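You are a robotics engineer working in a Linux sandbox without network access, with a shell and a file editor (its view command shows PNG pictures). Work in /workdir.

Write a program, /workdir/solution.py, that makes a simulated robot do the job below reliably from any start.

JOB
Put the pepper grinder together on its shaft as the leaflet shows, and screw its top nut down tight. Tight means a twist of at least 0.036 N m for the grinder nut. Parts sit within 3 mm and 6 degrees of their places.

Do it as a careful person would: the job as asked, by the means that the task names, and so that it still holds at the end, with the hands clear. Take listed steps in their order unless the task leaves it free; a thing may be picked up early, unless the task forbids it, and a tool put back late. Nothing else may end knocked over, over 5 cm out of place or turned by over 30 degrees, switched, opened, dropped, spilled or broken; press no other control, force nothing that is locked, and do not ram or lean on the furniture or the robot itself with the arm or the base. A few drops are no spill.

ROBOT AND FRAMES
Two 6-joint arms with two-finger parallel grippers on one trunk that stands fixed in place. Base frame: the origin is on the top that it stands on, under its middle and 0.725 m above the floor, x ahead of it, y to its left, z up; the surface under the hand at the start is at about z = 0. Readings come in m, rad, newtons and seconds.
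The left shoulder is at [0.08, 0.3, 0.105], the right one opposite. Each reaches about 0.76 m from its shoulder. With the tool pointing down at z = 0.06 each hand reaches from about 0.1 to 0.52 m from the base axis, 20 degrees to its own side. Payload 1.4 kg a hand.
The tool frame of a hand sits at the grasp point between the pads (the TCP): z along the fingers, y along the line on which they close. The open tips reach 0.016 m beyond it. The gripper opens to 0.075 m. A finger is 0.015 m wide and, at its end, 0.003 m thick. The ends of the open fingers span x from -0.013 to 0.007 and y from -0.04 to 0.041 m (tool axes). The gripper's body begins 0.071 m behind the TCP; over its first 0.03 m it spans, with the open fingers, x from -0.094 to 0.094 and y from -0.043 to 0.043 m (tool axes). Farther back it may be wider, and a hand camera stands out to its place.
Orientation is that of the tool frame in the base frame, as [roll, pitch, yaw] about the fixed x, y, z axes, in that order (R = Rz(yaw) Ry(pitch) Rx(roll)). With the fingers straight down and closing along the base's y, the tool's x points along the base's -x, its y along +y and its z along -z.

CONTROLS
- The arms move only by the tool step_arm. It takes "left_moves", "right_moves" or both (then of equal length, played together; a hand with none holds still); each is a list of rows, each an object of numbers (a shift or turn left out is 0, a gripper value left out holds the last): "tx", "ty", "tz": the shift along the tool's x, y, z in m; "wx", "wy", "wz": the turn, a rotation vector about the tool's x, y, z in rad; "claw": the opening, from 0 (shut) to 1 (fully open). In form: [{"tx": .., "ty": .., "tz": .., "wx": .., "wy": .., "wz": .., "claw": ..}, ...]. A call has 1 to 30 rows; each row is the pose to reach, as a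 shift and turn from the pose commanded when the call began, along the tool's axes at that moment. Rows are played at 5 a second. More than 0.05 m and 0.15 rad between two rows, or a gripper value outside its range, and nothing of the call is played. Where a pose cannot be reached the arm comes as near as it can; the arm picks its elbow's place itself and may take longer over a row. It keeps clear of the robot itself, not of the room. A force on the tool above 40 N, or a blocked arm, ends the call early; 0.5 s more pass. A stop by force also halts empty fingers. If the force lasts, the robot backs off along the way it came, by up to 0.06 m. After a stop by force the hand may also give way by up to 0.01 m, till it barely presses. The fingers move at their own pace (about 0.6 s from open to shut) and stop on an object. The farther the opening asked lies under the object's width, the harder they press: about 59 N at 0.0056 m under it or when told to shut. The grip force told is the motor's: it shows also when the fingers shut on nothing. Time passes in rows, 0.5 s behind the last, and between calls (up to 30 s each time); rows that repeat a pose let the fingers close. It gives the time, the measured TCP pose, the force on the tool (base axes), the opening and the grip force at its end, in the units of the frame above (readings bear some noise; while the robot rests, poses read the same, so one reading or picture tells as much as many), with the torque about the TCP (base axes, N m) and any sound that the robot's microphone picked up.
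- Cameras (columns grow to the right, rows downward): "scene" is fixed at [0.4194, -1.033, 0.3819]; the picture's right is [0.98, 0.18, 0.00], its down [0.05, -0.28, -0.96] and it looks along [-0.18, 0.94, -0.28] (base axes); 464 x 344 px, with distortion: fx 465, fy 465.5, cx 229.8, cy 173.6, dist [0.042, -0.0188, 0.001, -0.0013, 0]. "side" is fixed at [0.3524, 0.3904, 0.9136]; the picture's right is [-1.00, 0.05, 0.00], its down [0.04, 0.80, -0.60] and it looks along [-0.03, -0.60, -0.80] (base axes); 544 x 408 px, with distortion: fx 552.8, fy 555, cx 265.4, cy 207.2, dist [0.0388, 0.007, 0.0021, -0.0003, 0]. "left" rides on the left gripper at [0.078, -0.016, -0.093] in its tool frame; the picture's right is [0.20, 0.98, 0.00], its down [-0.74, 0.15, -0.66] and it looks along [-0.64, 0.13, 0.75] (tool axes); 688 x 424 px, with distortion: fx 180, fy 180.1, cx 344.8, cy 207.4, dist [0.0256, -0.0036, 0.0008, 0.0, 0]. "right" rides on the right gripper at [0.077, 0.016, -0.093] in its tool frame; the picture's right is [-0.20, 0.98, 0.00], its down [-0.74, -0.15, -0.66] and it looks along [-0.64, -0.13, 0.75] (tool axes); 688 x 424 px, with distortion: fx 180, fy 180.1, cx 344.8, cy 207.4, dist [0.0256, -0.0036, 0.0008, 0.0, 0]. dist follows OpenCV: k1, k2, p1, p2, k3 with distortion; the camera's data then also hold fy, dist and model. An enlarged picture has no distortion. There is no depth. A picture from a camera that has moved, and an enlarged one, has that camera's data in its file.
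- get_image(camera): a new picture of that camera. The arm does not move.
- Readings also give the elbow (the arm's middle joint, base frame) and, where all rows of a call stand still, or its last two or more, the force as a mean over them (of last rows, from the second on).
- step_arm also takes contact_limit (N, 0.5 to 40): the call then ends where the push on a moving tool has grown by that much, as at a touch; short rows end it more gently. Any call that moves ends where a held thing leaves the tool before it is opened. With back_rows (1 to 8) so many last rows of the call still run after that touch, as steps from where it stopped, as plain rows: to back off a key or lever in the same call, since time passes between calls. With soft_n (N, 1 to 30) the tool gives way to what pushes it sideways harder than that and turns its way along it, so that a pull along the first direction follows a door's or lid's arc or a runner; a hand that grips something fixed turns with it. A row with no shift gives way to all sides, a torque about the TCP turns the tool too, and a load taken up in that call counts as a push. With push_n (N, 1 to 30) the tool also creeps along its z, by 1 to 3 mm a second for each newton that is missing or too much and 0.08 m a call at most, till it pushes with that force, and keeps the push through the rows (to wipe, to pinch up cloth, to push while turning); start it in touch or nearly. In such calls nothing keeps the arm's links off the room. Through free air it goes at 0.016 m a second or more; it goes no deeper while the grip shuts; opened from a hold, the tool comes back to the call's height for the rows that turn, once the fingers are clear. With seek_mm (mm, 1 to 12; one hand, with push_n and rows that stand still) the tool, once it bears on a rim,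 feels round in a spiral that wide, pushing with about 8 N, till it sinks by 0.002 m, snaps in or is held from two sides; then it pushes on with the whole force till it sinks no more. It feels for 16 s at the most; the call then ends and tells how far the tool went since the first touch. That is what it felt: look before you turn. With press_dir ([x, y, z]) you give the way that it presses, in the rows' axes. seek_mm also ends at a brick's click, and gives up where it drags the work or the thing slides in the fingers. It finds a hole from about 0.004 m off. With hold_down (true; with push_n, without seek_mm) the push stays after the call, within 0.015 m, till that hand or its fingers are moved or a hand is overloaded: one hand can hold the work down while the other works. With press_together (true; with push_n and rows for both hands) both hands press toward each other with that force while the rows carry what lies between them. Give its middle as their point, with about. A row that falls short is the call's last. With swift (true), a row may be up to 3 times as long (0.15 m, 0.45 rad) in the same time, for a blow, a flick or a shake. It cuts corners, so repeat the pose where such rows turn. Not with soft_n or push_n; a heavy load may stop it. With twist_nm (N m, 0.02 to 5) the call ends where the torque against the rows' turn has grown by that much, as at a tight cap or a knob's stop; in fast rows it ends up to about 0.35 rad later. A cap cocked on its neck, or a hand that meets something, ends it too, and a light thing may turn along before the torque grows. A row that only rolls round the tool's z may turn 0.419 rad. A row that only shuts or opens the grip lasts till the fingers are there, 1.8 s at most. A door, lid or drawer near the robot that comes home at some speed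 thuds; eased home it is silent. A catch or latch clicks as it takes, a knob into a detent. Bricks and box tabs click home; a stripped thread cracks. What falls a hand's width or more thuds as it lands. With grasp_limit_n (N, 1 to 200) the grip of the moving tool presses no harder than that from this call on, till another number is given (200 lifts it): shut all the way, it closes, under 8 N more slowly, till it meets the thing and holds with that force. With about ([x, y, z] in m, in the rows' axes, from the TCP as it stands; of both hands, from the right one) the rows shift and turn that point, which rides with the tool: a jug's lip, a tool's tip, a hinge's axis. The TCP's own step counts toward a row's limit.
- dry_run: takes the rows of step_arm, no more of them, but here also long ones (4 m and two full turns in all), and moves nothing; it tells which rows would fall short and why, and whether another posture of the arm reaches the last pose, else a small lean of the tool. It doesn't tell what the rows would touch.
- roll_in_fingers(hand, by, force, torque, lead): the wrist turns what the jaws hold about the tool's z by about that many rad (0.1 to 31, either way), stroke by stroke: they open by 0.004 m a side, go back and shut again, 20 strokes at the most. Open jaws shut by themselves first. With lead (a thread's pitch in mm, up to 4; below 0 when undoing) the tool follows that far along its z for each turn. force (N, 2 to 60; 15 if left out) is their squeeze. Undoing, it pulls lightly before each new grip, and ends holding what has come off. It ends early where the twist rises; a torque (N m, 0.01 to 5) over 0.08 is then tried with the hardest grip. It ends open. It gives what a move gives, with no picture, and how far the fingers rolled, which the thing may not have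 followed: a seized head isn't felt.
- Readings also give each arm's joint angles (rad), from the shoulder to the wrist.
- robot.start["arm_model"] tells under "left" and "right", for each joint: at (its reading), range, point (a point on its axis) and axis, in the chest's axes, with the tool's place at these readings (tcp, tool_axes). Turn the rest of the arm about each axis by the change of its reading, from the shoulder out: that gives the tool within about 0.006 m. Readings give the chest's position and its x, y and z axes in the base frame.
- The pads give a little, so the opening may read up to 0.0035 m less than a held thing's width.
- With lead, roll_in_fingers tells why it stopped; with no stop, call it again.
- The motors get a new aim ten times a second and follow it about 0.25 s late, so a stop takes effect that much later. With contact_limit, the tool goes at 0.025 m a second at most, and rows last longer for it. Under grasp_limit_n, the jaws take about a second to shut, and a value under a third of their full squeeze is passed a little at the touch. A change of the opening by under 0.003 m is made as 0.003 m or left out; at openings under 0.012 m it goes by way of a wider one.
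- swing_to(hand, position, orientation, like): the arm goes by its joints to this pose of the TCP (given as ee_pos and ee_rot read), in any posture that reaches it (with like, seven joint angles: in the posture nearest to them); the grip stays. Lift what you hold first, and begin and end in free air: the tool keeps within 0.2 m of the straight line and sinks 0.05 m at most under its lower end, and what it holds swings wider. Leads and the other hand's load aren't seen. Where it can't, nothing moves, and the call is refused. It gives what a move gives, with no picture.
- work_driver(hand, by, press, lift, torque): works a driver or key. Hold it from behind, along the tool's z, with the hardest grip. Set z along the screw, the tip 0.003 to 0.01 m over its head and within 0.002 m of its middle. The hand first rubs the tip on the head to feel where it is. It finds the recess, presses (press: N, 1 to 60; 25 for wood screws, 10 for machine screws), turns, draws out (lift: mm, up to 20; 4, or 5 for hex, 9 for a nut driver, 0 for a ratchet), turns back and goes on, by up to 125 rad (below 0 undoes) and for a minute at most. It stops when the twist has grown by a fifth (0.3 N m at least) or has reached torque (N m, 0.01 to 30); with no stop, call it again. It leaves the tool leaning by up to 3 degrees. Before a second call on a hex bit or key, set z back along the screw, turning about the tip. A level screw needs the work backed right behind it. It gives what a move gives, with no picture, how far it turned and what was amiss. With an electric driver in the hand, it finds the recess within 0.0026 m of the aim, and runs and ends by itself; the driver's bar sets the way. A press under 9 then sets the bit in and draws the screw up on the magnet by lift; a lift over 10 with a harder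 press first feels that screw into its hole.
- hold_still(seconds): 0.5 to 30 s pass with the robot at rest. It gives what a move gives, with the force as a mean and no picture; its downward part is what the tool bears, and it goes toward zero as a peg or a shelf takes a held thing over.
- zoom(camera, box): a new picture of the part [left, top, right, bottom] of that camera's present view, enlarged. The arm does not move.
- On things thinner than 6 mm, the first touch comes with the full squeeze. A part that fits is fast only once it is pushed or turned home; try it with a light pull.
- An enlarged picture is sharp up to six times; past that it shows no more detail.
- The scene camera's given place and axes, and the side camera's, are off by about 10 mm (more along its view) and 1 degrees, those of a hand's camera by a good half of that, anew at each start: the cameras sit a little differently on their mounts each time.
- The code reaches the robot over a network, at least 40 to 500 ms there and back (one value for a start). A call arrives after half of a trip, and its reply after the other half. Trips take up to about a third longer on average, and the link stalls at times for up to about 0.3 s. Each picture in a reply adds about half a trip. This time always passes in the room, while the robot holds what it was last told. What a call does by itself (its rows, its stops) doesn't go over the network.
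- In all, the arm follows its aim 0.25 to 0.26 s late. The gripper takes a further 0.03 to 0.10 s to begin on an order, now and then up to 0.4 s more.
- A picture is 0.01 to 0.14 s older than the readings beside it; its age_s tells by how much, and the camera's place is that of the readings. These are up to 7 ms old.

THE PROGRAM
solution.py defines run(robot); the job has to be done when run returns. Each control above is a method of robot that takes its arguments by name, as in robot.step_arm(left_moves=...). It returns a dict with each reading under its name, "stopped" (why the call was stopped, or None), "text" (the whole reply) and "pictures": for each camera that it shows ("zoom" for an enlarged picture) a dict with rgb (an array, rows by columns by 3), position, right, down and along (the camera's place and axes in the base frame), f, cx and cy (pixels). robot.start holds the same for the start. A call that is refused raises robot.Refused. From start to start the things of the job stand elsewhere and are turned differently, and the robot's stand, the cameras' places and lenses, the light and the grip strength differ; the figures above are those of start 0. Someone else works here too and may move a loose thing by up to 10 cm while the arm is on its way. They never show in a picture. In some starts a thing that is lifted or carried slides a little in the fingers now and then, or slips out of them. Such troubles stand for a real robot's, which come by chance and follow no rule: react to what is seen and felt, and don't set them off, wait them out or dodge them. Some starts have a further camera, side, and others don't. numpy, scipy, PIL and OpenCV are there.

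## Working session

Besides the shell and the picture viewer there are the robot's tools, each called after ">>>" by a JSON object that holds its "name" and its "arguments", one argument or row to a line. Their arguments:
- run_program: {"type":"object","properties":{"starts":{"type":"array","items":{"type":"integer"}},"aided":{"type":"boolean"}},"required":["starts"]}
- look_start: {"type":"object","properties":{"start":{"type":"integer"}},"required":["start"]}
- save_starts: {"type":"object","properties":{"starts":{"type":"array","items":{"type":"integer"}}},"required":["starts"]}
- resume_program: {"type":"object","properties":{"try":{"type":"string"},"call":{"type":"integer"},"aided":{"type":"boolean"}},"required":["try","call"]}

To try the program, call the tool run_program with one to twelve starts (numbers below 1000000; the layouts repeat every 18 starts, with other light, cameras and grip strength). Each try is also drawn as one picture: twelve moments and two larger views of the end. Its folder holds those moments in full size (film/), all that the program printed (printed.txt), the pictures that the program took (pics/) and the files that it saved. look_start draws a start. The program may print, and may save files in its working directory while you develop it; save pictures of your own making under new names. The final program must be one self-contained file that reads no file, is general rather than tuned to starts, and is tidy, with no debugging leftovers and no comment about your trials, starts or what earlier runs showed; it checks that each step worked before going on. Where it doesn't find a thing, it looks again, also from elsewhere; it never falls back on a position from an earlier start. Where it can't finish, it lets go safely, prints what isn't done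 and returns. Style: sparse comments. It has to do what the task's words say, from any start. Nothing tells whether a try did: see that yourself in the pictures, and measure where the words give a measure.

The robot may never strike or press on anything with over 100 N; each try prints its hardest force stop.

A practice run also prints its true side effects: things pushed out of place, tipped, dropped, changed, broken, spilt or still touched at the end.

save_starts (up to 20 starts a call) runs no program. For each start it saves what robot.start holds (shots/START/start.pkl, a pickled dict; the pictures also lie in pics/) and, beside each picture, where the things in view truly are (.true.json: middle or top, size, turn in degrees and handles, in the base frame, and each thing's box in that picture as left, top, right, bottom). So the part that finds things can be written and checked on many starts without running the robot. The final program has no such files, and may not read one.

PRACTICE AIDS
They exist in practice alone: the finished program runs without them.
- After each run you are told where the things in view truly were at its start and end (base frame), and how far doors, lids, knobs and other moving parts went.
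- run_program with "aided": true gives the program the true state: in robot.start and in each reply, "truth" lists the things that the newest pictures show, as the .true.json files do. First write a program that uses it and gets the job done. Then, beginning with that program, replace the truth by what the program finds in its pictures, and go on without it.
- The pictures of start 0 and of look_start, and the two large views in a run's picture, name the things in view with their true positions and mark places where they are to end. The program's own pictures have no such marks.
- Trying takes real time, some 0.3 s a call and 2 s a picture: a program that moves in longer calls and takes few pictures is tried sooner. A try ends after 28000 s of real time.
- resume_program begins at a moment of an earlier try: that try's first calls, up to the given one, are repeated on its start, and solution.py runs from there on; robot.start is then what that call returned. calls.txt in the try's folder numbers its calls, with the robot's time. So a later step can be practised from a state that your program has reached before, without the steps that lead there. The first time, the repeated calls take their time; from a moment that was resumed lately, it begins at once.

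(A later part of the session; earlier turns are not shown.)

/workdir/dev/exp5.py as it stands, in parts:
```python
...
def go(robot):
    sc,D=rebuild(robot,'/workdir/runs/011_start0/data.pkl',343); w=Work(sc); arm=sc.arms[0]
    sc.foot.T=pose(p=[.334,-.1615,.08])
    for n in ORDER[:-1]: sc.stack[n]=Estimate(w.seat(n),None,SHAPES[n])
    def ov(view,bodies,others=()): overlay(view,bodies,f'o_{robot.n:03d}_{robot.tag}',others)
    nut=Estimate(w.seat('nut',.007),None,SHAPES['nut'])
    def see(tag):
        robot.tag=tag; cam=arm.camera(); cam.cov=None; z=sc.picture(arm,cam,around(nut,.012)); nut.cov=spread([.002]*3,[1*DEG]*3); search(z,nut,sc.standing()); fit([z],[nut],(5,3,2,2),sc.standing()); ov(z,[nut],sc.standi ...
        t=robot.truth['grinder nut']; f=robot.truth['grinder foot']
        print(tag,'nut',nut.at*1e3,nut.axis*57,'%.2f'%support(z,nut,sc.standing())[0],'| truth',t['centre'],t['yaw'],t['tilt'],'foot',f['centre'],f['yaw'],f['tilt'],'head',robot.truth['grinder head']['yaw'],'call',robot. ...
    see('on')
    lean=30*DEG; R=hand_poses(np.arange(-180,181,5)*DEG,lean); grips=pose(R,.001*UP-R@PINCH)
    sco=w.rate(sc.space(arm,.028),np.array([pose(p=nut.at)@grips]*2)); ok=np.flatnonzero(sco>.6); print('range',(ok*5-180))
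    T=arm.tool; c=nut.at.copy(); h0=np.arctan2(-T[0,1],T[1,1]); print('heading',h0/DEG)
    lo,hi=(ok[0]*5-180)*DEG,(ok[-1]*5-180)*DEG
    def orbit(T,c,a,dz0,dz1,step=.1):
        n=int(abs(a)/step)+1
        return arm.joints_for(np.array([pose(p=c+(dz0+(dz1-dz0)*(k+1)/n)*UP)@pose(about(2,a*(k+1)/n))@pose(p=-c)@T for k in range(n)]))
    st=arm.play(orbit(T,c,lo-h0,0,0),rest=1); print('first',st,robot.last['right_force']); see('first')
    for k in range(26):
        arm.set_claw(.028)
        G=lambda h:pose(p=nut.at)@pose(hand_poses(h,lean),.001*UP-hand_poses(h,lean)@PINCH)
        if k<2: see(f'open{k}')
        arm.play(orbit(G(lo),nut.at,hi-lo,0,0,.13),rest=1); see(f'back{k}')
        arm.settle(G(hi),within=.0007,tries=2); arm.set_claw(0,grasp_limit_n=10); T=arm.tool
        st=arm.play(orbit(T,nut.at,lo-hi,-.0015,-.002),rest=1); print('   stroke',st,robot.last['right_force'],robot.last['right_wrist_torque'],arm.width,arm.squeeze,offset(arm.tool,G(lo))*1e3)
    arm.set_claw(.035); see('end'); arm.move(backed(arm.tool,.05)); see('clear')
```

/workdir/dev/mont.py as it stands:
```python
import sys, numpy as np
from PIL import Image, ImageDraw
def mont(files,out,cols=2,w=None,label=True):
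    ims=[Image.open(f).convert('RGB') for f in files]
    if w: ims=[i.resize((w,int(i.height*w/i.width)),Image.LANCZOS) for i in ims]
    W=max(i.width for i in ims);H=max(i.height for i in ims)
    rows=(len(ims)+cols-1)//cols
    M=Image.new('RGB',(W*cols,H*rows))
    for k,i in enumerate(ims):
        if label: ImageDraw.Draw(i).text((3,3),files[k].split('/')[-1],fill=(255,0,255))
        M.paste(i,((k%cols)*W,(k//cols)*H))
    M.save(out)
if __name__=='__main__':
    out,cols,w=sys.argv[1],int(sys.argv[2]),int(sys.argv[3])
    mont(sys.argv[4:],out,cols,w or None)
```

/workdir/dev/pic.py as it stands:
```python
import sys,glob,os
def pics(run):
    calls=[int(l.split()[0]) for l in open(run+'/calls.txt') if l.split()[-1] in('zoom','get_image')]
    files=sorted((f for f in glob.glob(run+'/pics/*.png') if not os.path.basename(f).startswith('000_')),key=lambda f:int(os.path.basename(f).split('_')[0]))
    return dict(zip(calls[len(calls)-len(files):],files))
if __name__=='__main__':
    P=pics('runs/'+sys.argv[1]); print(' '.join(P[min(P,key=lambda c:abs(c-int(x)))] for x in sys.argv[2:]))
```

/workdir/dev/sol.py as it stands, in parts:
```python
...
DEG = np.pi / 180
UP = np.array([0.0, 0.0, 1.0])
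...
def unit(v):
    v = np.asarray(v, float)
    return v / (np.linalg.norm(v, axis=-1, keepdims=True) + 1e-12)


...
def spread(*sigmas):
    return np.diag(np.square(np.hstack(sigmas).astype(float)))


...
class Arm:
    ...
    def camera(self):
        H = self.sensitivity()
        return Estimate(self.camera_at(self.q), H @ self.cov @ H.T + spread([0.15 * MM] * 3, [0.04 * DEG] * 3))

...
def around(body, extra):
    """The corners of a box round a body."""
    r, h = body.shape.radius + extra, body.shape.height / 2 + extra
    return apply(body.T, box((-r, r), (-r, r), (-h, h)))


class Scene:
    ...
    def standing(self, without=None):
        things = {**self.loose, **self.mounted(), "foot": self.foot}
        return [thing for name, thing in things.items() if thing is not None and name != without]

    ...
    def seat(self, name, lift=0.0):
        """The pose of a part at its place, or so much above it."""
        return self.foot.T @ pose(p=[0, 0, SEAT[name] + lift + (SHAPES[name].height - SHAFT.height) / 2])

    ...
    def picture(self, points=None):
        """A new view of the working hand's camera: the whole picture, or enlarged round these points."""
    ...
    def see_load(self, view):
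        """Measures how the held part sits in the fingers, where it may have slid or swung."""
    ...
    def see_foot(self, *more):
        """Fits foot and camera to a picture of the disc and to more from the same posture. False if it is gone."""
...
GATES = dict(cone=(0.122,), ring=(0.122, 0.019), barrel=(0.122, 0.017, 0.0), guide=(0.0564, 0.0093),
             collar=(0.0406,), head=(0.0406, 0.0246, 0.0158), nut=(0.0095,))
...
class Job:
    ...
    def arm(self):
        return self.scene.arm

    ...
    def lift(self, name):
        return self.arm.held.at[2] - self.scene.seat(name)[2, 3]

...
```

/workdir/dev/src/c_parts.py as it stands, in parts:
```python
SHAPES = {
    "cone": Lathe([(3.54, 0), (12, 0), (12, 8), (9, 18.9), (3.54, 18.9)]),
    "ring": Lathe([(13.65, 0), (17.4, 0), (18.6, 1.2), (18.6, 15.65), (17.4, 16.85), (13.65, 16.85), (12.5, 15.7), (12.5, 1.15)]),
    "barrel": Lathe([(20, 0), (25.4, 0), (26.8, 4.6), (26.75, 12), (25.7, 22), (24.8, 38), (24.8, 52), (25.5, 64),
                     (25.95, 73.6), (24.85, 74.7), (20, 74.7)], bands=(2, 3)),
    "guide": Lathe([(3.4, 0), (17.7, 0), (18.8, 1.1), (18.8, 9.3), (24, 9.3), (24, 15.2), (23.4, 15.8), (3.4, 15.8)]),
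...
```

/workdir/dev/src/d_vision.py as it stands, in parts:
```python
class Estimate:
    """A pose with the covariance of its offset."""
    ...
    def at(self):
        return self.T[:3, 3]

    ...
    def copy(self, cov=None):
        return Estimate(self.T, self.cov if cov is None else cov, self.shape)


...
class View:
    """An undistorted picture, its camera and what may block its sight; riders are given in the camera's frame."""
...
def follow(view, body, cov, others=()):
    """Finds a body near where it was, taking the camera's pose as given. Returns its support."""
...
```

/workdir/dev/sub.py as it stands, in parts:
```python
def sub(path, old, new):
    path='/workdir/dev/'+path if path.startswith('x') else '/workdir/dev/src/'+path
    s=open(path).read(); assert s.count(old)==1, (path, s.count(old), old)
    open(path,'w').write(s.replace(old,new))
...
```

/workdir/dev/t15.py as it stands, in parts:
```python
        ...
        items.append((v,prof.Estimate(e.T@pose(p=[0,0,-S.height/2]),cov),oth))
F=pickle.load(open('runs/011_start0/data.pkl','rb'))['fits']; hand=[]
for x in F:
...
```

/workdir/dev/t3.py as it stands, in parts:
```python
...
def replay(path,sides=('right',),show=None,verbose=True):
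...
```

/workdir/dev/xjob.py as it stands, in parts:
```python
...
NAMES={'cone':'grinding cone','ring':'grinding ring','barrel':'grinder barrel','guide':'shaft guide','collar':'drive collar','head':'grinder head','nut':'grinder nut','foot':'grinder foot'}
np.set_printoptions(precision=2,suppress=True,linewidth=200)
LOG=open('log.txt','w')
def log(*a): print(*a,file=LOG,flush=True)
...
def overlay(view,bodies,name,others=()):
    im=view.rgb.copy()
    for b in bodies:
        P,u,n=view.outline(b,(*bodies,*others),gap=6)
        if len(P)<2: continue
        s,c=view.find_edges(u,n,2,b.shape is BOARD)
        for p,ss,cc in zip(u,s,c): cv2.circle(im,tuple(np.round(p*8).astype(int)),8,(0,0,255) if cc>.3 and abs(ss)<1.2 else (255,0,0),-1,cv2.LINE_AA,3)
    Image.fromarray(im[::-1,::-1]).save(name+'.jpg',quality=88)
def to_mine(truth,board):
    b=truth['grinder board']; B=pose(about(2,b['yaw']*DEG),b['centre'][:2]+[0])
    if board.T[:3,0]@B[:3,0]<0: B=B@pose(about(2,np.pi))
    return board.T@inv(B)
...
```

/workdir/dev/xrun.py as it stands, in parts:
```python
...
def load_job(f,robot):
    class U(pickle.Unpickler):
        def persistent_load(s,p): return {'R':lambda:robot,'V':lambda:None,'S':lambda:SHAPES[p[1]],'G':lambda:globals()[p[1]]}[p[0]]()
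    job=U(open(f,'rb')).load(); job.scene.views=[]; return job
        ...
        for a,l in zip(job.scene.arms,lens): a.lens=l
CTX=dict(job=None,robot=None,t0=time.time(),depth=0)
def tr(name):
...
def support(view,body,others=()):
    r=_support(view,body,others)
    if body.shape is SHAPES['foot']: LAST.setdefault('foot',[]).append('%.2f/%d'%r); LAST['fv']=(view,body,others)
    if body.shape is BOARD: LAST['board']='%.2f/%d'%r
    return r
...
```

```bash
cd /workdir && sed -n 1,150p runs/019_start11/log.txt | cut -c1-230
```

```text
   4   look 0.78/162 [ 7.32 -8.07 -1.41 -1.94  0.97  0.14]
   6   look 0.68/227 [-2.14  6.48 -0.27  0.48  0.7   0.19]
   8   look 0.72/152 [ 2.49 -1.91  0.85 -0.   -0.04  0.07]
  14   look 0.74/214 [-2.59  0.18  1.79  0.08 -0.22  0.2 ]
  14 == step cone right  missing ['foot', 'guide', 'head', 'barrel', 'ring', 'cone', 'collar', 'nut'] clock 21 real 23 cpu 5
  21   found foot [317.35 -56.05  80.  ] tilt 0 err [ 0.98 -5.2  -0.  ] | truth [0.32, -0.05, 0.08] y-90.0 t0 share 0.60
  21 == step cone right  missing ['guide', 'head', 'barrel', 'ring', 'cone', 'collar', 'nut'] clock 32 real 35 cpu 7
  24   look 0.00/0 [0. 0. 0. 0. 0. 0.]
  29   found guide [ 261.32 -318.39    7.9 ] tilt 0 err [ 1.3  1.6 -0.1] | truth [0.263, -0.319, 0.008] y142.0 t0 share 0.76
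  29 == step cone right  missing ['head', 'barrel', 'ring', 'cone', 'collar', 'nut'] clock 44 real 53 cpu 10
  36   look 0.73/176 [ 1.89 -2.7   0.16 -0.31  0.09 -0.4 ]
  37   found head [292.52  25.46  27.6 ] tilt 0 err [ 0.34  0.37 -0.4 ] | truth [0.296, 0.026, 0.028] y-14.0 t0 share 0.80
  37 == step cone right  missing ['barrel', 'ring', 'cone', 'collar', 'nut'] clock 58 real 73 cpu 16
  44   found barrel [426.91  87.03  49.35] tilt 0 err [-0.12 -0.39 -0.65] | truth [0.431, 0.088, 0.05] y115.0 t0 share 0.74
  44 == step cone right  missing ['ring', 'cone', 'collar', 'nut'] clock 71 real 88 cpu 19
  50   look 0.85/148 [ 0.95  4.33  0.27 -0.17 -0.12  0.18]
  51   found ring [ 389.72 -249.87   20.42] tilt 0 err [-0.13 -0.2  -0.58] | truth [0.393, -0.249, 0.021] y42.0 t0 share 0.73
  51 == step cone right  missing ['cone', 'collar', 'nut'] clock 82 real 103 cpu 23
  59   found cone [225.3  -29.3   21.45] tilt 0 err [-0.02 -0.23 -0.55] | truth [0.229, -0.028, 0.022] y169.0 t0 share 0.75
  59 == step cone right  missing ['collar', 'nut'] clock 95 real 128 cpu 30
  67   found collar [426.08 -60.69  19.9 ] tilt 0 err [-1.31  0.9  -0.1 ] | truth [0.431, -0.061, 0.02] y-97.0 t0 share 0.72
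  67 == step cone right  missing ['nut'] clock 111 real 145 cpu 34
  74   found nut [236.96  30.56  20.23] tilt 0 err [ 0.79  0.6  -0.78] | truth [0.24, 0.031, 0.021] y-51.0 t0 share 0.65
  74 == step cone right  missing [] clock 125 real 162 cpu 39
  74   grip right lean 45
  79   track cone 0.81 moved [-1.   0.7  0.2] err [-1.   0.5 -0.4]
  81   track cone 0.73 moved [ 0.9 -1.1 -0.4] err [-0.1 -0.6 -0.7]
  82   closed 22.6 30 N
  84    load [0.76] d[-0.   1.6 -0.5] 0.6deg
  84 == step cone right load missing [] clock 139 real 182 cpu 40
  84   mount score 0.72 lean 45 slide 12
  90   watch [ -0.5  -5.6 144.1] true [  0.  -5. 144.] tilt [ 0.4 -0.4] 0 load [0.61] d[ 0.  0. -0.] 0.3deg foot 0.72/241 0.62/63 d[-1.2  5.3] cam[ 0.6 -0.8  1.2]
  98   watch [  0.4  -0.2 122.9] true [  0.   0. 123.] tilt [0.8 0.1] 0 load [0.58, 0.57, 0.3, 0.58, 0.38, 0.24, 0.17, 0.19] d[-0.2 -0.1  0.3] 0.2deg foot 0.72/312 0.84/103 d[-0.3  0. ] cam[0.2 0.  0.1]
 101   probe off [ 0.3 -0.3  0.9] [-0.1 -0.  -0.1] lift 118.4 F [0.6, 0.8, 1.1]
 110 == step cone right  missing [] clock 166 real 230 cpu 41
 112    foot 0.67/591 d[0.5 0.1] cam[-0.3 -0.2  0.2]
 113   measure cone above 0.4 beside 0.6 aslant 0.1 [0.48] | truth [0.32, -0.049, 0.036] y169.0 t0 foot [0.32, -0.05, 0.08] y-90.0 t0
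 113 == step ring right  missing [] clock 166 real 232 cpu 41
 113   grip right lean 45
 120   track ring 0.78 moved [-1.6  0.6  1. ] err [-1.7  0.4  0.4]
 122   track ring 0.76 moved [-0.3 -1.2 -0.8] err [-2.  -0.7 -0.4]
 126   closed 35.9 34 N
 128    load [0.76] d[ 0.4  1.9 -1.1] 1.0deg
 128 == step ring right load missing [] clock 182 real 249 cpu 42
 128   mount score 0.69 lean 46 slide 12
 134   watch [ -1.    0.4 143.5] true [  0.   1. 143.] tilt [ 0.3 -0.2] 0 load [0.74] d[-0.  -0.   0.1] 0.1deg foot 0.70/235 0.66/70 d[0.1 0.2] cam[ 0.  -0.2  0.9]
 138   watch [  1.1  -1.5 122.6] true [  2.  -1. 123.] tilt [0.3 0.1] 0 load [0.74] d[ 0.  0. -0.] 0.0deg foot 0.71/288 0.86/92 d[-0.6  0.6] cam[ 0.5 -0.5 -0.7]
 141   watch [ -0.   -0.3 123.3] true [  1.   0. 124.] tilt [0.1 0. ] 0 load [0.74] d[-0. -0.  0.] 0.0deg foot 0.70/286 0.86/92 d[-0.   0.1] cam[-0.1 -0.1 -0.2]
 142   probe off [-0.5 -0.2  1.4] [-0.  -0.  -0.1] lift 118.9 F [0.3, 0.4, 1.1]
 144   watch [ -0.8   0.3 119.1] true [  0.   1. 119.] tilt [ 0. -0.] 0 load [0.73] d[-0. -0. -0.] 0.0deg foot 0.69/299 0.88/92 d[ 0.1 -0.3] cam[-0.2  0.2 -0. ]
 152   watch [ 0.5  1.2 21.1] true [ 2.  2. 21.] tilt [0.1 0. ] 0 load [0.75] d[ 0.  0. -0.] 0.1deg foot 0.66/622 0.70/329 d[-0.3 -0.2] cam[0.3 0.4 0.3]
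 159   probe off [-0.3  0.2  0.7] [-0.1  0.1  0.1] lift 15.2 F [0.3, 0.2, 1.2]
 166 == step ring right  missing [] clock 217 real 302 cpu 44
 168    foot 0.68/601 d[0.5 0. ] cam[-0.3 -0.   0.3]
 169   measure ring above 0.6 beside 1.2 aslant 0.1 [0.71, 0.16] | truth [0.32, -0.05, 0.035] y67.0 t0 foot [0.32, -0.05, 0.08] y-90.0 t0
 169 == step barrel right  missing [] clock 217 real 304 cpu 45
 169   grip right lean 38
 176   track barrel 0.78 moved [-0.5  0.7 -0.5] err [-0.6  0.3 -1.1]
 178   track barrel 0.78 moved [ 0.8 -0.4 -0.4] err [ 0.2 -0.1 -1.5]
 183   closed 51.1 31 N
 185    load [0.7] d[-0.3  1.1 -0.7] 0.7deg
 185 == step barrel right load missing [] clock 234 real 322 cpu 45
 185   mount score 0.98 lean 38 slide 0
 191   watch [  0.3   1.1 145.2] true [  0.   1. 146.] tilt [ 0.1 -0.5] 1 load [0.68] d[ 0.  -0.  -0.2] 0.2deg foot 0.68/203 0.65/45 d[-0.  -0.5] cam[-0.4  0.7  1.1]
 199   watch [ -1.5  -0.3 122.7] true [ -2.   0. 123.] tilt [ 0.1 -0.2] 0 load [0.67] d[ 0. -0.  0.] 0.3deg foot 0.70/210 0.76/38 d[ 0.3 -0.4] cam[-0.3  0.4 -0. ]
 207   watch [ -0.4   0.  123.9] true [ -1.   0. 124.] tilt [-0.2 -0.4] 1 load [0.67] d[ 0. -0. -0.] 0.0deg foot 0.70/196 0.76/39 d[-0.2  0.2] cam[ 0.1 -0.1 -0.1]
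 208   probe off [ 0.8 -2.1  1.3] [-0.1  0.2 -0.1] lift 118.8 F [-1.1, 0.7, 0.9]
 210   watch [ -0.1  -1.1 119.2] true [  0.  -1. 119.] tilt [ 0.1 -0.3] 0 load [0.66] d[-0.  0.  0.] 0.1deg foot 0.69/208 0.77/39 d[ 0.4 -0.7] cam[-0.3  0.4  0.5]
 215   watch [ 0.5 -0.7 18.2] true [ 1.  0. 18.] tilt [-0.2 -0.4] 0 load [0.67] d[ 0.   0.1 -0. ] 0.2deg foot 0.78/388 0.74/219 d[-0.1  0.3] cam[ 0.4 -0.4 -0.9]
 218   probe off [0.7 1.9 3.4] [ 0.5 -0.4 -0. ] lift 15.9 F [-0.8, -1.3, 6.1]
 220   watch [ 1.5  1.2 16.9] true [ 2.  2. 17.] tilt [0.6 1.1] 1 load [0.66] d[ 0.1  0.1 -0.1] 2.6deg foot 0.78/391 0.71/205 d[-0.5  0.3] cam[ 0.4 -0.1  0.6]
 224   watch [-0.3 -0.5 18.6] true [ 0.  0. 19.] tilt [0.2 0.6] 1 load [0.66] d[-0.  -0.1  0.1] 0.2deg foot 0.78/384 0.69/206 d[0.2 0.2] cam[-0.2 -0.2 -0.6]
 228   probe off [-0.7 -0.4 -0.2] [-0.1  0.  -0.1] lift 12.2 F [0.8, 0.9, 0.9]
 231   watch [0.2 0.8 2.1] true [1. 2. 3.] tilt [0.8 0.9] 1 load [0.66] d[0.1 0.1 0.1] 0.8deg foot 0.78/399 0.77/315 d[-0.  -0.3] cam[0.1 0.2 0.1]
 238   probe off [0.3 0.4 1. ] [0. 0. 0.] lift 1.0 F [-2.1, -2.3, -1.3]
 248 == step barrel right  missing [] clock 292 real 432 cpu 49
 250    foot 0.80/391 d[ 0.1 -0.1] cam[-0.1 -0.   0.2]
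 251   measure barrel above 0.4 beside 0.3 aslant 0.1 [0.72, 0.23] | truth [0.321, -0.049, 0.064] y175.0 t0 foot [0.32, -0.05, 0.08] y-90.0 t0
 251 == step guide right  missing [] clock 292 real 435 cpu 49
 251   grip right lean 38
 257   track guide 0.71 moved [-0.8 -1.1  0.7] err [0.5 0.5 0.6]
 259   track guide 0.72 moved [-0.9 -0.1 -0.2] err [-0.4  0.4  0.5]
 264   closed 46.5 30 N
 266    load [0.71] d[-0.1  1.6 -0.8] 0.1deg
 266 == step guide right load missing [] clock 310 real 452 cpu 50
 266   mount score 0.96 lean 38 slide 2
 272   watch [ 6.8 -3.9 79.5] true [ 6. -4. 80.] tilt [ 0.  -0.2] 0 load [0.77] d[ 0.1  0.  -0.1] 0.1deg foot 0.65/144 0.56/62 d[-0.8  0.5] cam[ 0.4 -0.4  0.3]
 276   watch [-1.9  0.7 57.7] true [-2.  1. 59.] tilt [0.2 0.2] 0 load [0.77] d[ 0.  0. -0.] 0.0deg foot 0.70/225 0.77/86 d[ 0.8 -0.5] cam[-0.6  0.4 -0.3]
 280   watch [ 0.4 -0.  59.1] true [ 0.  0. 60.] tilt [0.1 0.1] 0 load [0.76] d[ 0. -0. -0.] 0.0deg foot 0.69/206 0.73/86 d[-0.1  0.1] cam[ 0.1 -0.1 -0.1]
 281   probe off [0.8 0.8 1.3] [ 0.2 -0.2  0.1] lift 53.3 F [-0.1, 0.8, 1.9]
 283   watch [ 1.2  0.1 53.8] true [ 1.  0. 55.] tilt [-0.3 -0.2] 1 load [0.75] d[-0.  -0.   0.1] 0.0deg foot 0.70/209 0.76/86 d[-0.2  0.4] cam[-0.  -0.3  0.2]
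 287   watch [-0.4 -0.5 11.5] true [ 1.  0. 12.] tilt [-0.1 -0.2] 0 load [0.71] d[ 0.3  0.  -0.5] 0.1deg foot 0.77/333 0.74/60 d[0.1 0.4] cam[-0.  -0.2  0.1]
 292   probe off [-0.2 -0.1  0.7] [-0.2  0.2  0. ] lift 5.4 F [-0.1, 0.4, 0.8]
 298 == step guide right  missing [] clock 341 real 518 cpu 52
 300    foot 0.80/360 d[-0.1  0.1] cam[ 0.1 -0.3  0.4]
 301   measure guide above 0.4 beside 0.9 aslant 0.1 [0.77, 0.77] | truth [0.321, -0.049, 0.1] y-148.0 t0 foot [0.32, -0.05, 0.08] y-90.0 t0
 301 == step collar right  missing [] clock 341 real 520 cpu 52
 301   grip right lean 38
 307   track collar 0.79 moved [-1.8 -3.2  1.3] err [-3.1 -2.3  1.2]
 309   track collar 0.76 moved [ 0.6 -0.6 -0.8] err [-2.6 -2.9  0.4]
 314   closed 15.0 29 N
 316    load [0.7] d[-1.9  1.6 -0.1] 0.4deg
 316 == step collar right load missing [] clock 357 real 536 cpu 53
 316   mount score 0.96 lean 38 slide 2
 322   watch [ 0.7  2.3 65.5] true [ 2.  3. 65.] tilt [ 0.1 -1. ] 1 load [0.74] d[ 0.  0. -0.] 0.0deg foot 0.71/129 0.60/58 d[ 0.1 -0.2] cam[-0.   0.2  1.1]
 330   watch [ 0.2  0.2 42.8] true [ 1.  1. 42.] tilt [ 0.3 -0.3] 0 load [0.74] d[ 0.   0.  -0.1] 0.0deg foot 0.78/204 0.69/128 d[-0.3 -0. ] cam[ 0.3  0.  -0.1]
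 331   probe off [ 0.5 -1.  -0.9] [-0.1  0.1 -0.1] lift 35.2 F [0.8, 1.4, 1.3]
 336 == step collar right  missing [] clock 377 real 568 cpu 54
 338    foot 0.78/318 d[0.2 0.1] cam[ 0.2 -0.3  0.2]
 339   measure collar above 1.6 beside 2.6 aslant 0.4 [0.74] | truth [0.32, -0.05, 0.116] y-97.0 t0 foot [0.32, -0.05, 0.08] y-90.0 t0
 339 == step head right  missing [] clock 377 real 570 cpu 54
 339   grip right lean 45
 345   track head 0.71 moved [-2.9  0.5  0.3] err [-2.6  0.8 -0.1]
 347   track head 0.72 moved [ 1.  -0.8 -0.4] err [-1.6 -0.  -0.4]
 351   closed 50.7 33 N
 353    load [0.6] d[ 1.8  1.1 -1.7] 2.7deg
 353 == step head right load missing [] clock 391 real 586 cpu 55
 353   mount score 0.74 lean 47 slide 0
 359   watch [-0.3  0.8 63.6] true [ 3.  2. 63.] tilt [-0.2  0.1] 2 load [0.6] d[ 0.1  0.  -0.3] 0.3deg foot 0.60/45 0.65/47 d[ 0.  -0.1] cam[-0.2  0.2  0.8]
 367   watch [-2.2 -0.1 42.1] true [ 2.  1. 42.] tilt [-0.7 -0.1] 2 load [0.6, 0.59, 0.6] d[-0.3 -0.1  0.2] 0.6deg foot 0.81/35 0.85/52 d[1.6 0.1] cam[-1.1  0.1 -0.6]
 370   watch [ 0.2  0.5 43.4] true [ 4.  2. 43.] tilt [-2.  -0.8] 2 load [0.59, 0.58, 0.59, 0.59, 0.38, 0.32, 0.39, 0.21] d[-0.5 -0.1  0.4] 1.4deg foot 0.77/35 0.84/57 d[ 0.1 -0.3] cam[-0.2  0.2 -0.2]
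 376   probe off [-0.2 -1.4 -0.1] [-0.1  0.1 -0.1] lift 36.0 F [1.2, 1.8, 0.4]
 383   watch [-0.6 -1.5 28.9] true [ 5.  0. 26.] tilt [0.9 0.4] 1 load [0.66] d[ 0.5  0.  -0.3] 1.2deg foot 0.60/71 0.51/16 d[0.2 0.8] cam[ 0.  -0.4  1.9]
 390   watch [ 2.2  0.2 24.6] true [ 6.  2. 24.] tilt [ 0.4 -0.1] 1 load [0.61] d[0.1 0.  0. ] 0.5deg foot 0.64/60 0.32/11 d[-1.4 -0.1] cam[ 0.9  0.  -2.1]
 398   watch [-1.   0.6 26.3] true [ 3.  2. 26.] tilt [ 0.5 -0.1] 1 load [0.63] d[ 0.1  0.  -0.1] 0.3deg foot 0.58/65 0.46/13 0.60/63 0.50/11 d[ 0.9 -0.4] cam[-0.2 -0.  -0.7]
 402   probe off [-0.2  0.9  2.5] [ 0.5 -0.4  0. ] lift 22.7 F [0.9, 2.2, 2.6]
 404   watch [ 0.8  0.9 23.1] true [ 5.  3. 23.] tilt [-0.2 -0.5] 1 load [0.62] d[-0.2 -0.   0.1] 0.4deg foot 0.58/62 0.15/5 0.58/62 0.00/0 d[-0.5  0.2] cam[0.  0.  0.3]
 413   watch [-1.6  0.3 27.6] true [ 4.  2. 26.] tilt [ 0.4 -0.1] 1 load [0.62] d[ 0.2  0.1 -0.2] 0.4deg foot 0.58/60 0.58/12 0.59/56 0.54/13 d[ 1.9 -0.2] cam[-0.1  0.2  0.6]
 421   watch [ 0.4  0.1 26. ] true [ 5.  2. 25.] tilt [-0.  -0.1] 1 load [0.61] d[-0.2 -0.1  0.2] 0.5deg foot 0.58/58 0.56/9 0.56/56 0.43/12 d[-0.1 -0.3] cam[-0.   0.1 -0.4]
 422   probe off [0.9 0.8 3.4] [ 0.4 -0.4  0. ] lift 23.5 F [0.0, 2.5, 3.2]
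 424   watch [ 1.   0.6 23.9] true [ 6.  2. 23.] tilt [ 0.  -0.5] 1 load [0.62] d[ 0.2  0.1 -0.1] 0.5deg foot 0.59/57 0.20/7 0.62/52 0.14/6 d[-0.3  0.2] cam[-0.  -0.   0.3]
 428   watch [-0.2 -1.2 26. ] true [ 4.  1. 26.] tilt [0. 0.] 1 load [0.63] d[-0.2 -0.1  0.2] 0.3deg foot 0.62/64 0.62/9 d[-0.6  0.4] cam[ 0.3 -0.3 -0.9]
 430   probe off [1.6 1.4 2.8] [ 0.4 -0.4 -0.1] lift 23.0 F [1.2, 1.4, 2.9]
 432   watch [ 0.6  1.5 23.2] true [ 5.  3. 23.] tilt [-0.1 -0.4] 1 load [0.65] d[ 0.1  0.1 -0.1] 0.3deg foot 0.63/59 0.34/6 d[-0.1 -0.1] cam[0.1 0.1 0.1]
 439   watch [-1.1  0.6 26.9] true [ 4.  3. 26.] tilt [0.4 0.1] 0 load [0.62] d[ 0.1  0.  -0.1] 0.2deg foot 0.57/60 0.53/12 0.57/60 0.46/10 d[ 1.  -0.2] cam[-0.9  0.1  0.5]
 443   watch [ 1.5  0.6 25.5] true [ 6.  2. 25.] tilt [0.4 0.2] 0 load [0.61] d[-0.1 -0.1  0.1] 0.3deg foot 0.62/60 0.54/11 d[-0.  -0.2] cam[-0.1  0.1 -1.1]
 446   probe off [1.5 1.1 3. ] [ 0.5 -0.5 -0.1] lift 23.2 F [-1.1, 1.4, 3.7]
 448   watch [ 2.5  0.6 23.3] true [ 6.  2. 24.] tilt [-0.4 -0.9] 1 load [0.64] d[ 0.  0. -0.] 0.1deg foot 0.58/52 0.19/7 0.58/52 0.20/7 d[-0.2  1. ] cam[-0.5  0.1 -0.9]
 454   watch [ 0.3 -0.7 28.2] true [ 6.  2. 27.] tilt [ 0.3 -0. ] 0 load [0.62] d[-0. -0. -0.] 0.0deg foot 0.59/56 0.56/16 0.60/55 0.58/15 d[-0.1  0.3] cam[ 0.4 -0.1  1.8]
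 462   watch [-0.2 -0.2 27.8] true [ 5.  2. 26.] tilt [ 0.3 -0.1] 0 load [0.63] d[ 0.1  0.  -0. ] 0.3deg foot 0.63/56 0.51/14 d[ 0.3 -0.1] cam[-0.1  0.1  1.1]
 464   probe off [1.9 2.5 4.9] [ 0.6 -0.7 -0.1] lift 25.1 F [-0.3, 0.2, 5.0]
 466   watch [ 2.7  1.2 23.1] true [ 7.  3. 24.] tilt [-0.1 -0.7] 1 load [0.63] d[ 0.1  0.1 -0.2] 0.9deg foot 0.54/46 0.33/7 0.50/46 0.15/10 d[-0.9  0.7] cam[-0.1 -0.4 -3.3]
 475   watch [-0.2  2.2 26.6] true [ 5.  4. 27.] tilt [0.8 0.6] 1 load [0.65] d[-0.   0.  -0.1] 0.2deg foot 0.58/54 0.56/17 0.58/56 0.58/13 d[ 1.2 -1.9] cam[ 0.2 -0.2  0.9]
 478   probe off [1.5 1.1 3. ] [ 0.4 -0.6  0.1] lift 23.2 F [-0.1, 0.9, 4.6]
 480   watch [ 2.1  1.3 22.8] true [ 6.  3. 24.] tilt [-0.3 -0.5] 1 load [0.62] d[ 0. -0.  0.] 0.4deg foot 0.58/43 0.31/6 0.58/43 0.31/6 d[-0.5  0.7] cam[ 0.2 -0.2 -0.9]
 486   watch [-0.7 -0.3 28.1] true [ 5.  1. 27.] tilt [0.6 0.1] 0 load [0.62] d[ 0.1  0.  -0.1] 0.2deg foot 0.60/45 0.63/16 d[ 0.6 -0.5] cam[-0.2  0.2  1.9]
 492   watch [ 0.5 -1.1 26.6] true [ 6.  0. 26.] tilt [0.6 0.2] 0 load [0.64] d[-0.1 -0.  -0. ] 0.2deg foot 0.59/49 0.57/15 0.60/49 0.61/12 d[-0.1  0. ] cam[-0.   0.  -0.4]
 493   probe off [1.9 2.1 3.7] [ 0.6 -0.6 -0.1] lift 23.9 F [1.3, 1.2, 4.0]
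 495   watch [ 1.8  0.2 24. ] true [ 7.  1. 23.] tilt [-1.1 -0.6] 1 load [0.62] d[-0.3 -0.1  0.3] 0.6deg foot 0.63/39 0.10/7 0.43/39 0.00/6 d[0.3 0.5] cam[-0.7 -0.4 -0.9]
 500   watch [-1.6 -0.6 27.9] true [ 5.  1. 26.] tilt [-0.  0.] 0 load [0.65] d[ 0.1  0.1 -0.1] 0.2deg foot 0.57/54 0.53/14 0.58/52 0.61/14 d[-0.5  0.4] cam[0.5 0.  1.9]
```

```bash
cd /workdir && cat > dev/replay.py <<'E'
"""offline replay: R=Replay(run); job=R.job(call) ; the fake robot hands out the pictures taken after that call"""
import sys,os,json,glob
os.chdir('/workdir'); sys.path.insert(0,'/workdir/dev')
_src=''.join(open(f).read() for f in sorted(glob.glob('/workdir/dev/src/*.py')))
_x=open('/workdir/dev/xjob.py').read().replace("open('log.txt','w')","sys.stdout")
_r=open('/workdir/dev/xrun.py').read(); _r=_r[:_r.index('CTX=dict')]
exec(compile(_src+_x+_r,'<src>','exec'),globals())
from pic import pics
def load_pic(f):
    d=json.load(open(f[:-4]+'.json')); d['rgb']=np.array(Image.open(f).convert('RGB')); return d
class Fake(Spy):
    def __init__(s,P,call): s.P=P; s.n=call; s.Refused=KeyError
    def __getattr__(s,n): raise AttributeError(n)
    def nxt(s):
        s.n=min(c for c in s.P if c>s.n); return load_pic(s.P[s.n])
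    def zoom(s,**k): return dict(pictures=dict(zoom=s.nxt()))
    def get_image(s,camera): return dict(pictures={camera:s.nxt()})
class Replay:
    def __init__(s,run):
        s.dir='/workdir/runs/'+run; s.P=pics(s.dir); s.events=pickle.load(open(s.dir+'/data.pkl','rb')).get('events',[])
    def job(s,call,kind='ev'):
        return load_job('%s/%s_%04d.pkl'%(s.dir,kind,call),Fake(s.P,call))
E
ls runs/019_start11/pics | head -8; cat runs/019_start11/pics/$(ls runs/019_start11/pics | grep zoom.json | head -1); cat > /tmp/a.py <<'E'
exec(open('/workdir/dev/replay.py').read())
R=Replay('019_start11')
for c in (381,411):
    job=R.job(c); s=job.scene; held=s.arm.held
    v=s.picture(around(held,.006)); s.see_load(v); h=s.arm.held; v.riders.pop()
    overlay(v,[h,s.foot],'/tmp/ov%d'%c,s.standing('foot'))
    print(c,support(v,h,s.standing()),s.arm.load.at*1e3,s.arm.width)
E
python /tmp/a.py && python dev/mont.py /tmp/m.png 2 688 /tmp/ov381.jpg /tmp/ov411.jpg
```

```text
000_left.json
000_left.png
000_right.json
000_right.png
000_scene.json
000_scene.png
000_side.json
000_side.png
{"position": [0.1252, -0.0474, 0.2297], "right": [-0.1045, 0.9817, 0.1588], "down": [0.1218, -0.1458, 0.9818], "along": [0.987, 0.122, -0.1045], "f": 627.2, "cx": 435.1, "cy": 707.6, "age_s": 0.037}381 (0.659201381132339, 246) [0.19 1.34 7.59] 0.0507
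411 (0.6228914937594328, 239) [0.47 1.42 7.38] 0.0507
```

View /tmp/m.png

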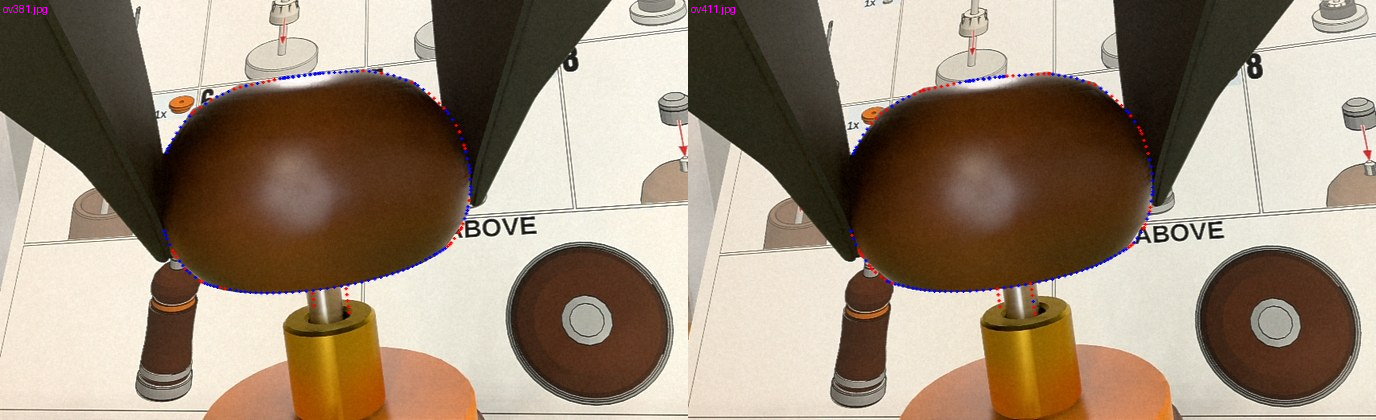

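```bash
cd /workdir && cat > /tmp/a.py <<'E'
exec(open('/workdir/dev/replay.py').read())
R=Replay('019_start11')
for e in R.events:
    if e['kind']!='watch' or not 320<e['call']<430: continue
    c=e['call']; job=R.job(c); s=job.scene; held=s.arm.held; n=job.todo[0]
    v=s.picture(around(held,.006)); s.see_load(v); 
    f0=s.foot.at.copy(); ok=s.see_foot(v); h=s.arm.held
    v2=View(load_pic(R.P[s.robot.n]),s.arm.camera(),v.blockers,v.riders); v.camera=s.arm.camera()
    out=[]
    for k in ('barrel','guide','collar'):
        if k not in s.stack: continue
        for vv in (v,v2):
            p=Estimate(s.seat(k),None,SHAPES[k]); sh=follow(vv,p,spread(.003,.003,.002,[.3*DEG]*3),s.standing(k))
            out.append('%s %.2f/%d %s'%(k[0],sh,support(vv,p,s.standing(k))[1],np.round((p.at-s.seat(k)[:3,3])*1e3,1)))
    t=e['truth']; print(c,n,np.round((h.at-s.seat(n)[:3,3])*1e3,1),np.round((np.array(t[NAMES[n]]['centre'])-t[NAMES['foot']]['centre'])*1e3)[:2],' | '.join(out))
    if c==381: overlay(v2,[s.foot],'/tmp/ov1',s.standing('foot'))
    if c==365: overlay(v2,[s.foot],'/tmp/ov2',s.standing('foot'))
E
python /tmp/a.py && python dev/mont.py /tmp/m.png 2 688 /tmp/ov1.jpg /tmp/ov2.jpg
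```

```text
328 collar [ 0.2  0.2 42.8] [1. 1.] b 0.00/0 [0. 0. 0.] | b 0.74/400 [-0.2  0.4  1.8] | g 0.91/45 [-1.1  0.1  1.8] | g 0.76/270 [0.5 0.7 0.8]
357 head [-0.3  0.8 63.6] [3. 2.] b 0.00/0 [0. 0. 0.] | b 0.63/159 [0.9 0.8 3.3] | g 0.00/0 [0. 0. 0.] | g 0.76/178 [-0.   0.2  1.1] | c 0.00/0 [0. 0. 0.] | c 0.55/89 [ 0.9 -0.1  0. ]
365 head [-2.2 -0.1 42.1] [2. 1.] b 0.00/0 [0. 0. 0.] | b 0.74/206 [-1.6  0.1  1.5] | g 0.00/0 [0. 0. 0.] | g 0.73/197 [-1.4 -0.1  0.6] | c 0.66/149 [-4.6 -1.7  2.3] | c 0.63/106 [-0.7 -0.5  0.4]
368 head [ 0.2  0.5 43.4] [4. 2.] b 0.00/0 [0. 0. 0.] | b 0.75/208 [-1.6  0.1  1.5] | g 0.00/0 [0. 0. 0.] | g 0.74/202 [-1.3 -0.1  0.6] | c 0.65/107 [-4.4 -1.6  2.3] | c 0.62/108 [-0.7 -0.5  0.3]
381 head [-0.6 -1.5 28.9] [5. 0.] b 0.36/14 [-0.1 -1.9 -0.3] | b 0.67/309 [-2.5  0.1  3.2] | g 0.84/127 [-2.2 -0.2  2.8] | g 0.72/236 [-2.2 -0.2  2.7] | c 0.73/207 [-4.4 -1.6  3.6] | c 0.70/134 [-2.3 -0.9  2.7]
388 head [ 2.2  0.2 24.6] [6. 2.] b 0.66/128 [5.2 1.8 4.6] | b 0.71/293 [-0.9  0.2  1.2] | g 0.82/143 [-0.6  0.   0.8] | g 0.76/230 [-0.7 -0.   0.8] | c 0.72/230 [-2.8 -1.3  1.6] | c 0.67/131 [-0.6 -0.6  0.7]
396 head [-1.   0.6 26.3] [3. 2.] b 0.48/67 [4.4 1.4 4.3] | b 0.72/287 [-0.8  0.3  0.9] | g 0.82/142 [-0.6  0.1  0.5] | g 0.75/222 [-0.8  0.1  0.4] | c 0.72/228 [-2.6 -1.1  1.2] | c 0.67/126 [-0.8 -0.6  0.5]
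402 head [ 0.8  0.9 23.1] [5. 3.] b 0.67/130 [6.4 2.3 4.2] | b 0.73/302 [-0.8  0.2  0.9] | g 0.81/176 [-0.4  0.   0.4] | g 0.73/226 [-0.7 -0.1  0.4] | c 0.68/237 [-2.5 -1.2  1.1] | c 0.66/127 [-0.5 -0.6  0.3]
411 head [-1.6  0.3 27.6] [4. 2.] b 0.66/131 [4.2 1.6 5.6] | b 0.74/285 [-2.   0.1  2.1] | g 0.84/137 [-1.8 -0.1  1.8] | g 0.73/222 [-2.  -0.2  1.8] | c 0.73/218 [-4.1 -1.5  2.6] | c 0.67/126 [-1.9 -0.8  1.7]
419 head [ 0.4  0.1 26. ] [5. 2.] b 0.82/124 [7.  2.4 4.4] | b 0.71/289 [-1.6  0.2  1.7] | g 0.81/147 [-1.5 -0.1  1.4] | g 0.76/226 [-1.7 -0.2  1.4] | c 0.70/243 [-3.6 -1.4  2.2] | c 0.69/127 [-1.5 -0.7  1.3]
422 head [ 1.   0.6 23.9] [6. 2.] b 0.81/126 [7.6 2.5 4.3] | b 0.71/289 [-1.4  0.2  1.4] | g 0.79/167 [-1.2 -0.1  1.2] | g 0.74/223 [-1.5 -0.2  1.2] | c 0.70/242 [-3.3 -1.3  1.9] | c 0.64/126 [-1.1 -0.7  1. ]
426 head [-0.2 -1.2 26. ] [4. 1.] b 0.53/80 [4.2 1.4 4.6] | b 0.71/296 [-1.1  0.2  1. ] | g 0.82/142 [-0.9  0.   0.7] | g 0.73/228 [-1.3 -0.1  0.7] | c 0.73/225 [-3.3 -1.3  1.5] | c 0.71/127 [-1.2 -0.7  0.6]
```

View /tmp/m.png

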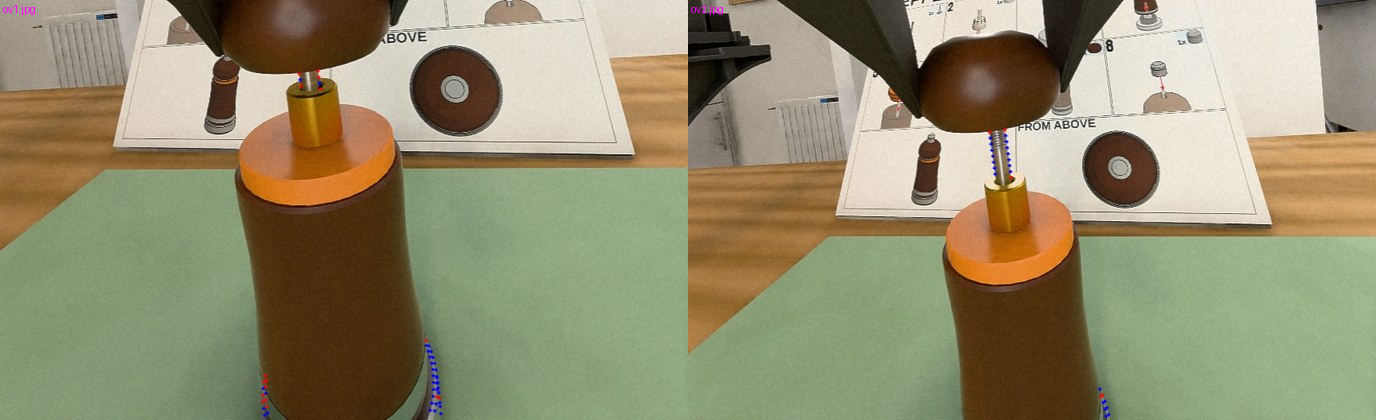

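```bash
cd /workdir && python - <<'E'
import json,glob,collections
S=collections.defaultdict(set)
for i in range(0,78):
    fs=glob.glob(f'shots/{i}/pics/*.true.json')
    for f in fs:
        d=json.load(open(f))
        for t in (d if isinstance(d,list) else d.get('things',[])):
            if t.get('tilt',0)==0: S[t['name']].add(tuple(t['size']))
for k,v in S.items(): print(k,sorted(v)[:4],len(v))
import pickle
for i in range(0,18,2):
    s=pickle.load(open(f'shots/{i}/start.pkl','rb')); print(i,{k:(p['position'],round(p['f'])) for k,p in s['pictures'].items() if k in('scene','side')})
E
cat > /tmp/a.py <<'E'
exec(open('/workdir/dev/replay.py').read())
import collections
A=collections.defaultdict(list)
for run in ('019_start0','019_start2','019_start4','019_start5','019_start10','019_start11'):
  R=Replay(run); cnt=collections.Counter()
  for e in R.events:
    if e['kind']!='watch' or 'truth' not in e: continue
    c=e['call']; job=R.job(c); s=job.scene; held=s.arm.held; n=job.todo[0]
    if job.lift(n)<GATES[n][0]-.001 and n not in('ring',) or cnt[n]>3: continue
    cnt[n]+=1
    try:
        v=s.picture(around(held,.006)); s.see_load(v); ok=s.see_foot(v); h=s.arm.held
    except Trouble: continue
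    t=e['truth']; B=to_mine(t,s.board); tr=B[:3,:3]@(np.array(t[NAMES[n]]['centre'])-t[NAMES['foot']]['centre'])
    d=(tr-(h.at-s.foot.at))*1e3; ray=h.at-s.arm.camera().at; a=unit(ray*[1,1,0])
    A[n,run].append([d@a,d@np.cross(UP,a),d[2],np.linalg.norm(ray)*1e3,np.arcsin(-unit(ray)[2])/DEG])
for k in sorted(A): print(k,len(A[k]),np.round(np.mean(A[k],0),1))
E
python /tmp/a.py
```

```text
('barrel', '019_start0') 2 [  0.    0.2   0.3 128.1  13.5]
('barrel', '019_start10') 2 [  0.2  -0.7  -0.  125.   13.1]
('barrel', '019_start11') 3 [ -0.2   0.4   0.  121.3  14. ]
('barrel', '019_start2') 2 [ -0.1  -0.2   0.6 131.1  17.4]
('barrel', '019_start4') 3 [  2.6  -0.5  -2.  145.1  24. ]
('barrel', '019_start5') 2 [  0.4   0.6  -0.2 126.8  24.9]
('collar', '019_start0') 2 [  1.2   0.2  -1.  130.7  16.1]
('collar', '019_start10') 2 [  0.6   0.1  -0.7 125.5  15.8]
('collar', '019_start11') 2 [  1.2   0.3  -1.  124.7  16.7]
('collar', '019_start2') 2 [  0.5   0.1  -1.2 133.3  20.1]
('collar', '019_start4') 4 [  0.8  -0.4   0.7 143.1  19.3]
('collar', '019_start5') 2 [  1.    0.3  -0.7 131.   19.9]
('cone', '019_start0') 2 [  0.5  -0.1  -0.9 129.5   8.4]
('cone', '019_start10') 4 [  0.6  -0.2  -0.4 126.4   7.3]
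('cone', '019_start11') 2 [  0.2   0.3  -0.5 123.3   9.6]
('cone', '019_start2') 2 [  0.5  -0.5  -0.1 132.5  11.4]
('cone', '019_start4') 3 [ -0.3  -0.2  -0.2 141.4  10.7]
('cone', '019_start5') 2 [  0.6   0.4  -0.5 129.4  11.4]
('guide', '019_start0') 2 [  0.2   0.   -0.3 131.5  18.3]
('guide', '019_start10') 3 [ -0.1  -0.1   0.3 128.5  17.9]
('guide', '019_start11') 3 [ -0.4   0.2   0.4 125.5  19.8]
('guide', '019_start2') 2 [ -0.3  -0.4   0.3 135.5  21.1]
('guide', '019_start4') 3 [ -0.5  -0.2   0.2 142.4  20.3]
('guide', '019_start5') 3 [ -1.6  -0.3   0.3 132.4  21.7]
('head', '019_start0') 2 [  1.2   0.2   0.  129.8  14.7]
('head', '019_start10') 2 [  0.5  -0.1  -0.1 125.2  13.8]
('head', '019_start11') 3 [  4.    0.2  -0.3 121.    5.7]
('head', '019_start2') 2 [  1.4  -0.1  -0.7 131.5  17.9]
('head', '019_start4') 3 [  1.3  -0.4  -0.5 140.2  17.3]
('head', '019_start5') 3 [  0.8   0.6   0.4 130.9  18. ]
('nut', '019_start0') 3 [  0.1  -2.1   0.8 130.6  17.6]
('nut', '019_start10') 2 [ -1.1  -1.1  -0.3 127.3  23.6]
('nut', '019_start11') 2 [ -0.3  -0.   -0.4 122.9  17. ]
('nut', '019_start2') 2 [ -0.3  -0.8  -0.2 132.9  11.8]
('nut', '019_start4') 3 [ -0.6  -0.4  -0.2 142.5  11. ]
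('nut', '019_start5') 2 [ -0.9   0.7  -0.6 130.6  20. ]
('ring', '019_start0') 3 [  0.9   0.2  -0.  129.1   8.3]
('ring', '019_start10') 4 [  1.8  -0.4  -0.4 126.    7.9]
('ring', '019_start11') 4 [  1.    0.2  -0.3 123.3   9. ]
('ring', '019_start2') 3 [  0.9  -0.5  -0.2 131.5  12.4]
('ring', '019_start4') 3 [  0.6  -0.3  -0.3 142.1  10.8]
('ring', '019_start5') 4 [  1.7   0.2  -1.  129.   10.9]Traceback (most recent call last):
  File "<stdin>", line 8, in <module>
KeyError: 'size'
```

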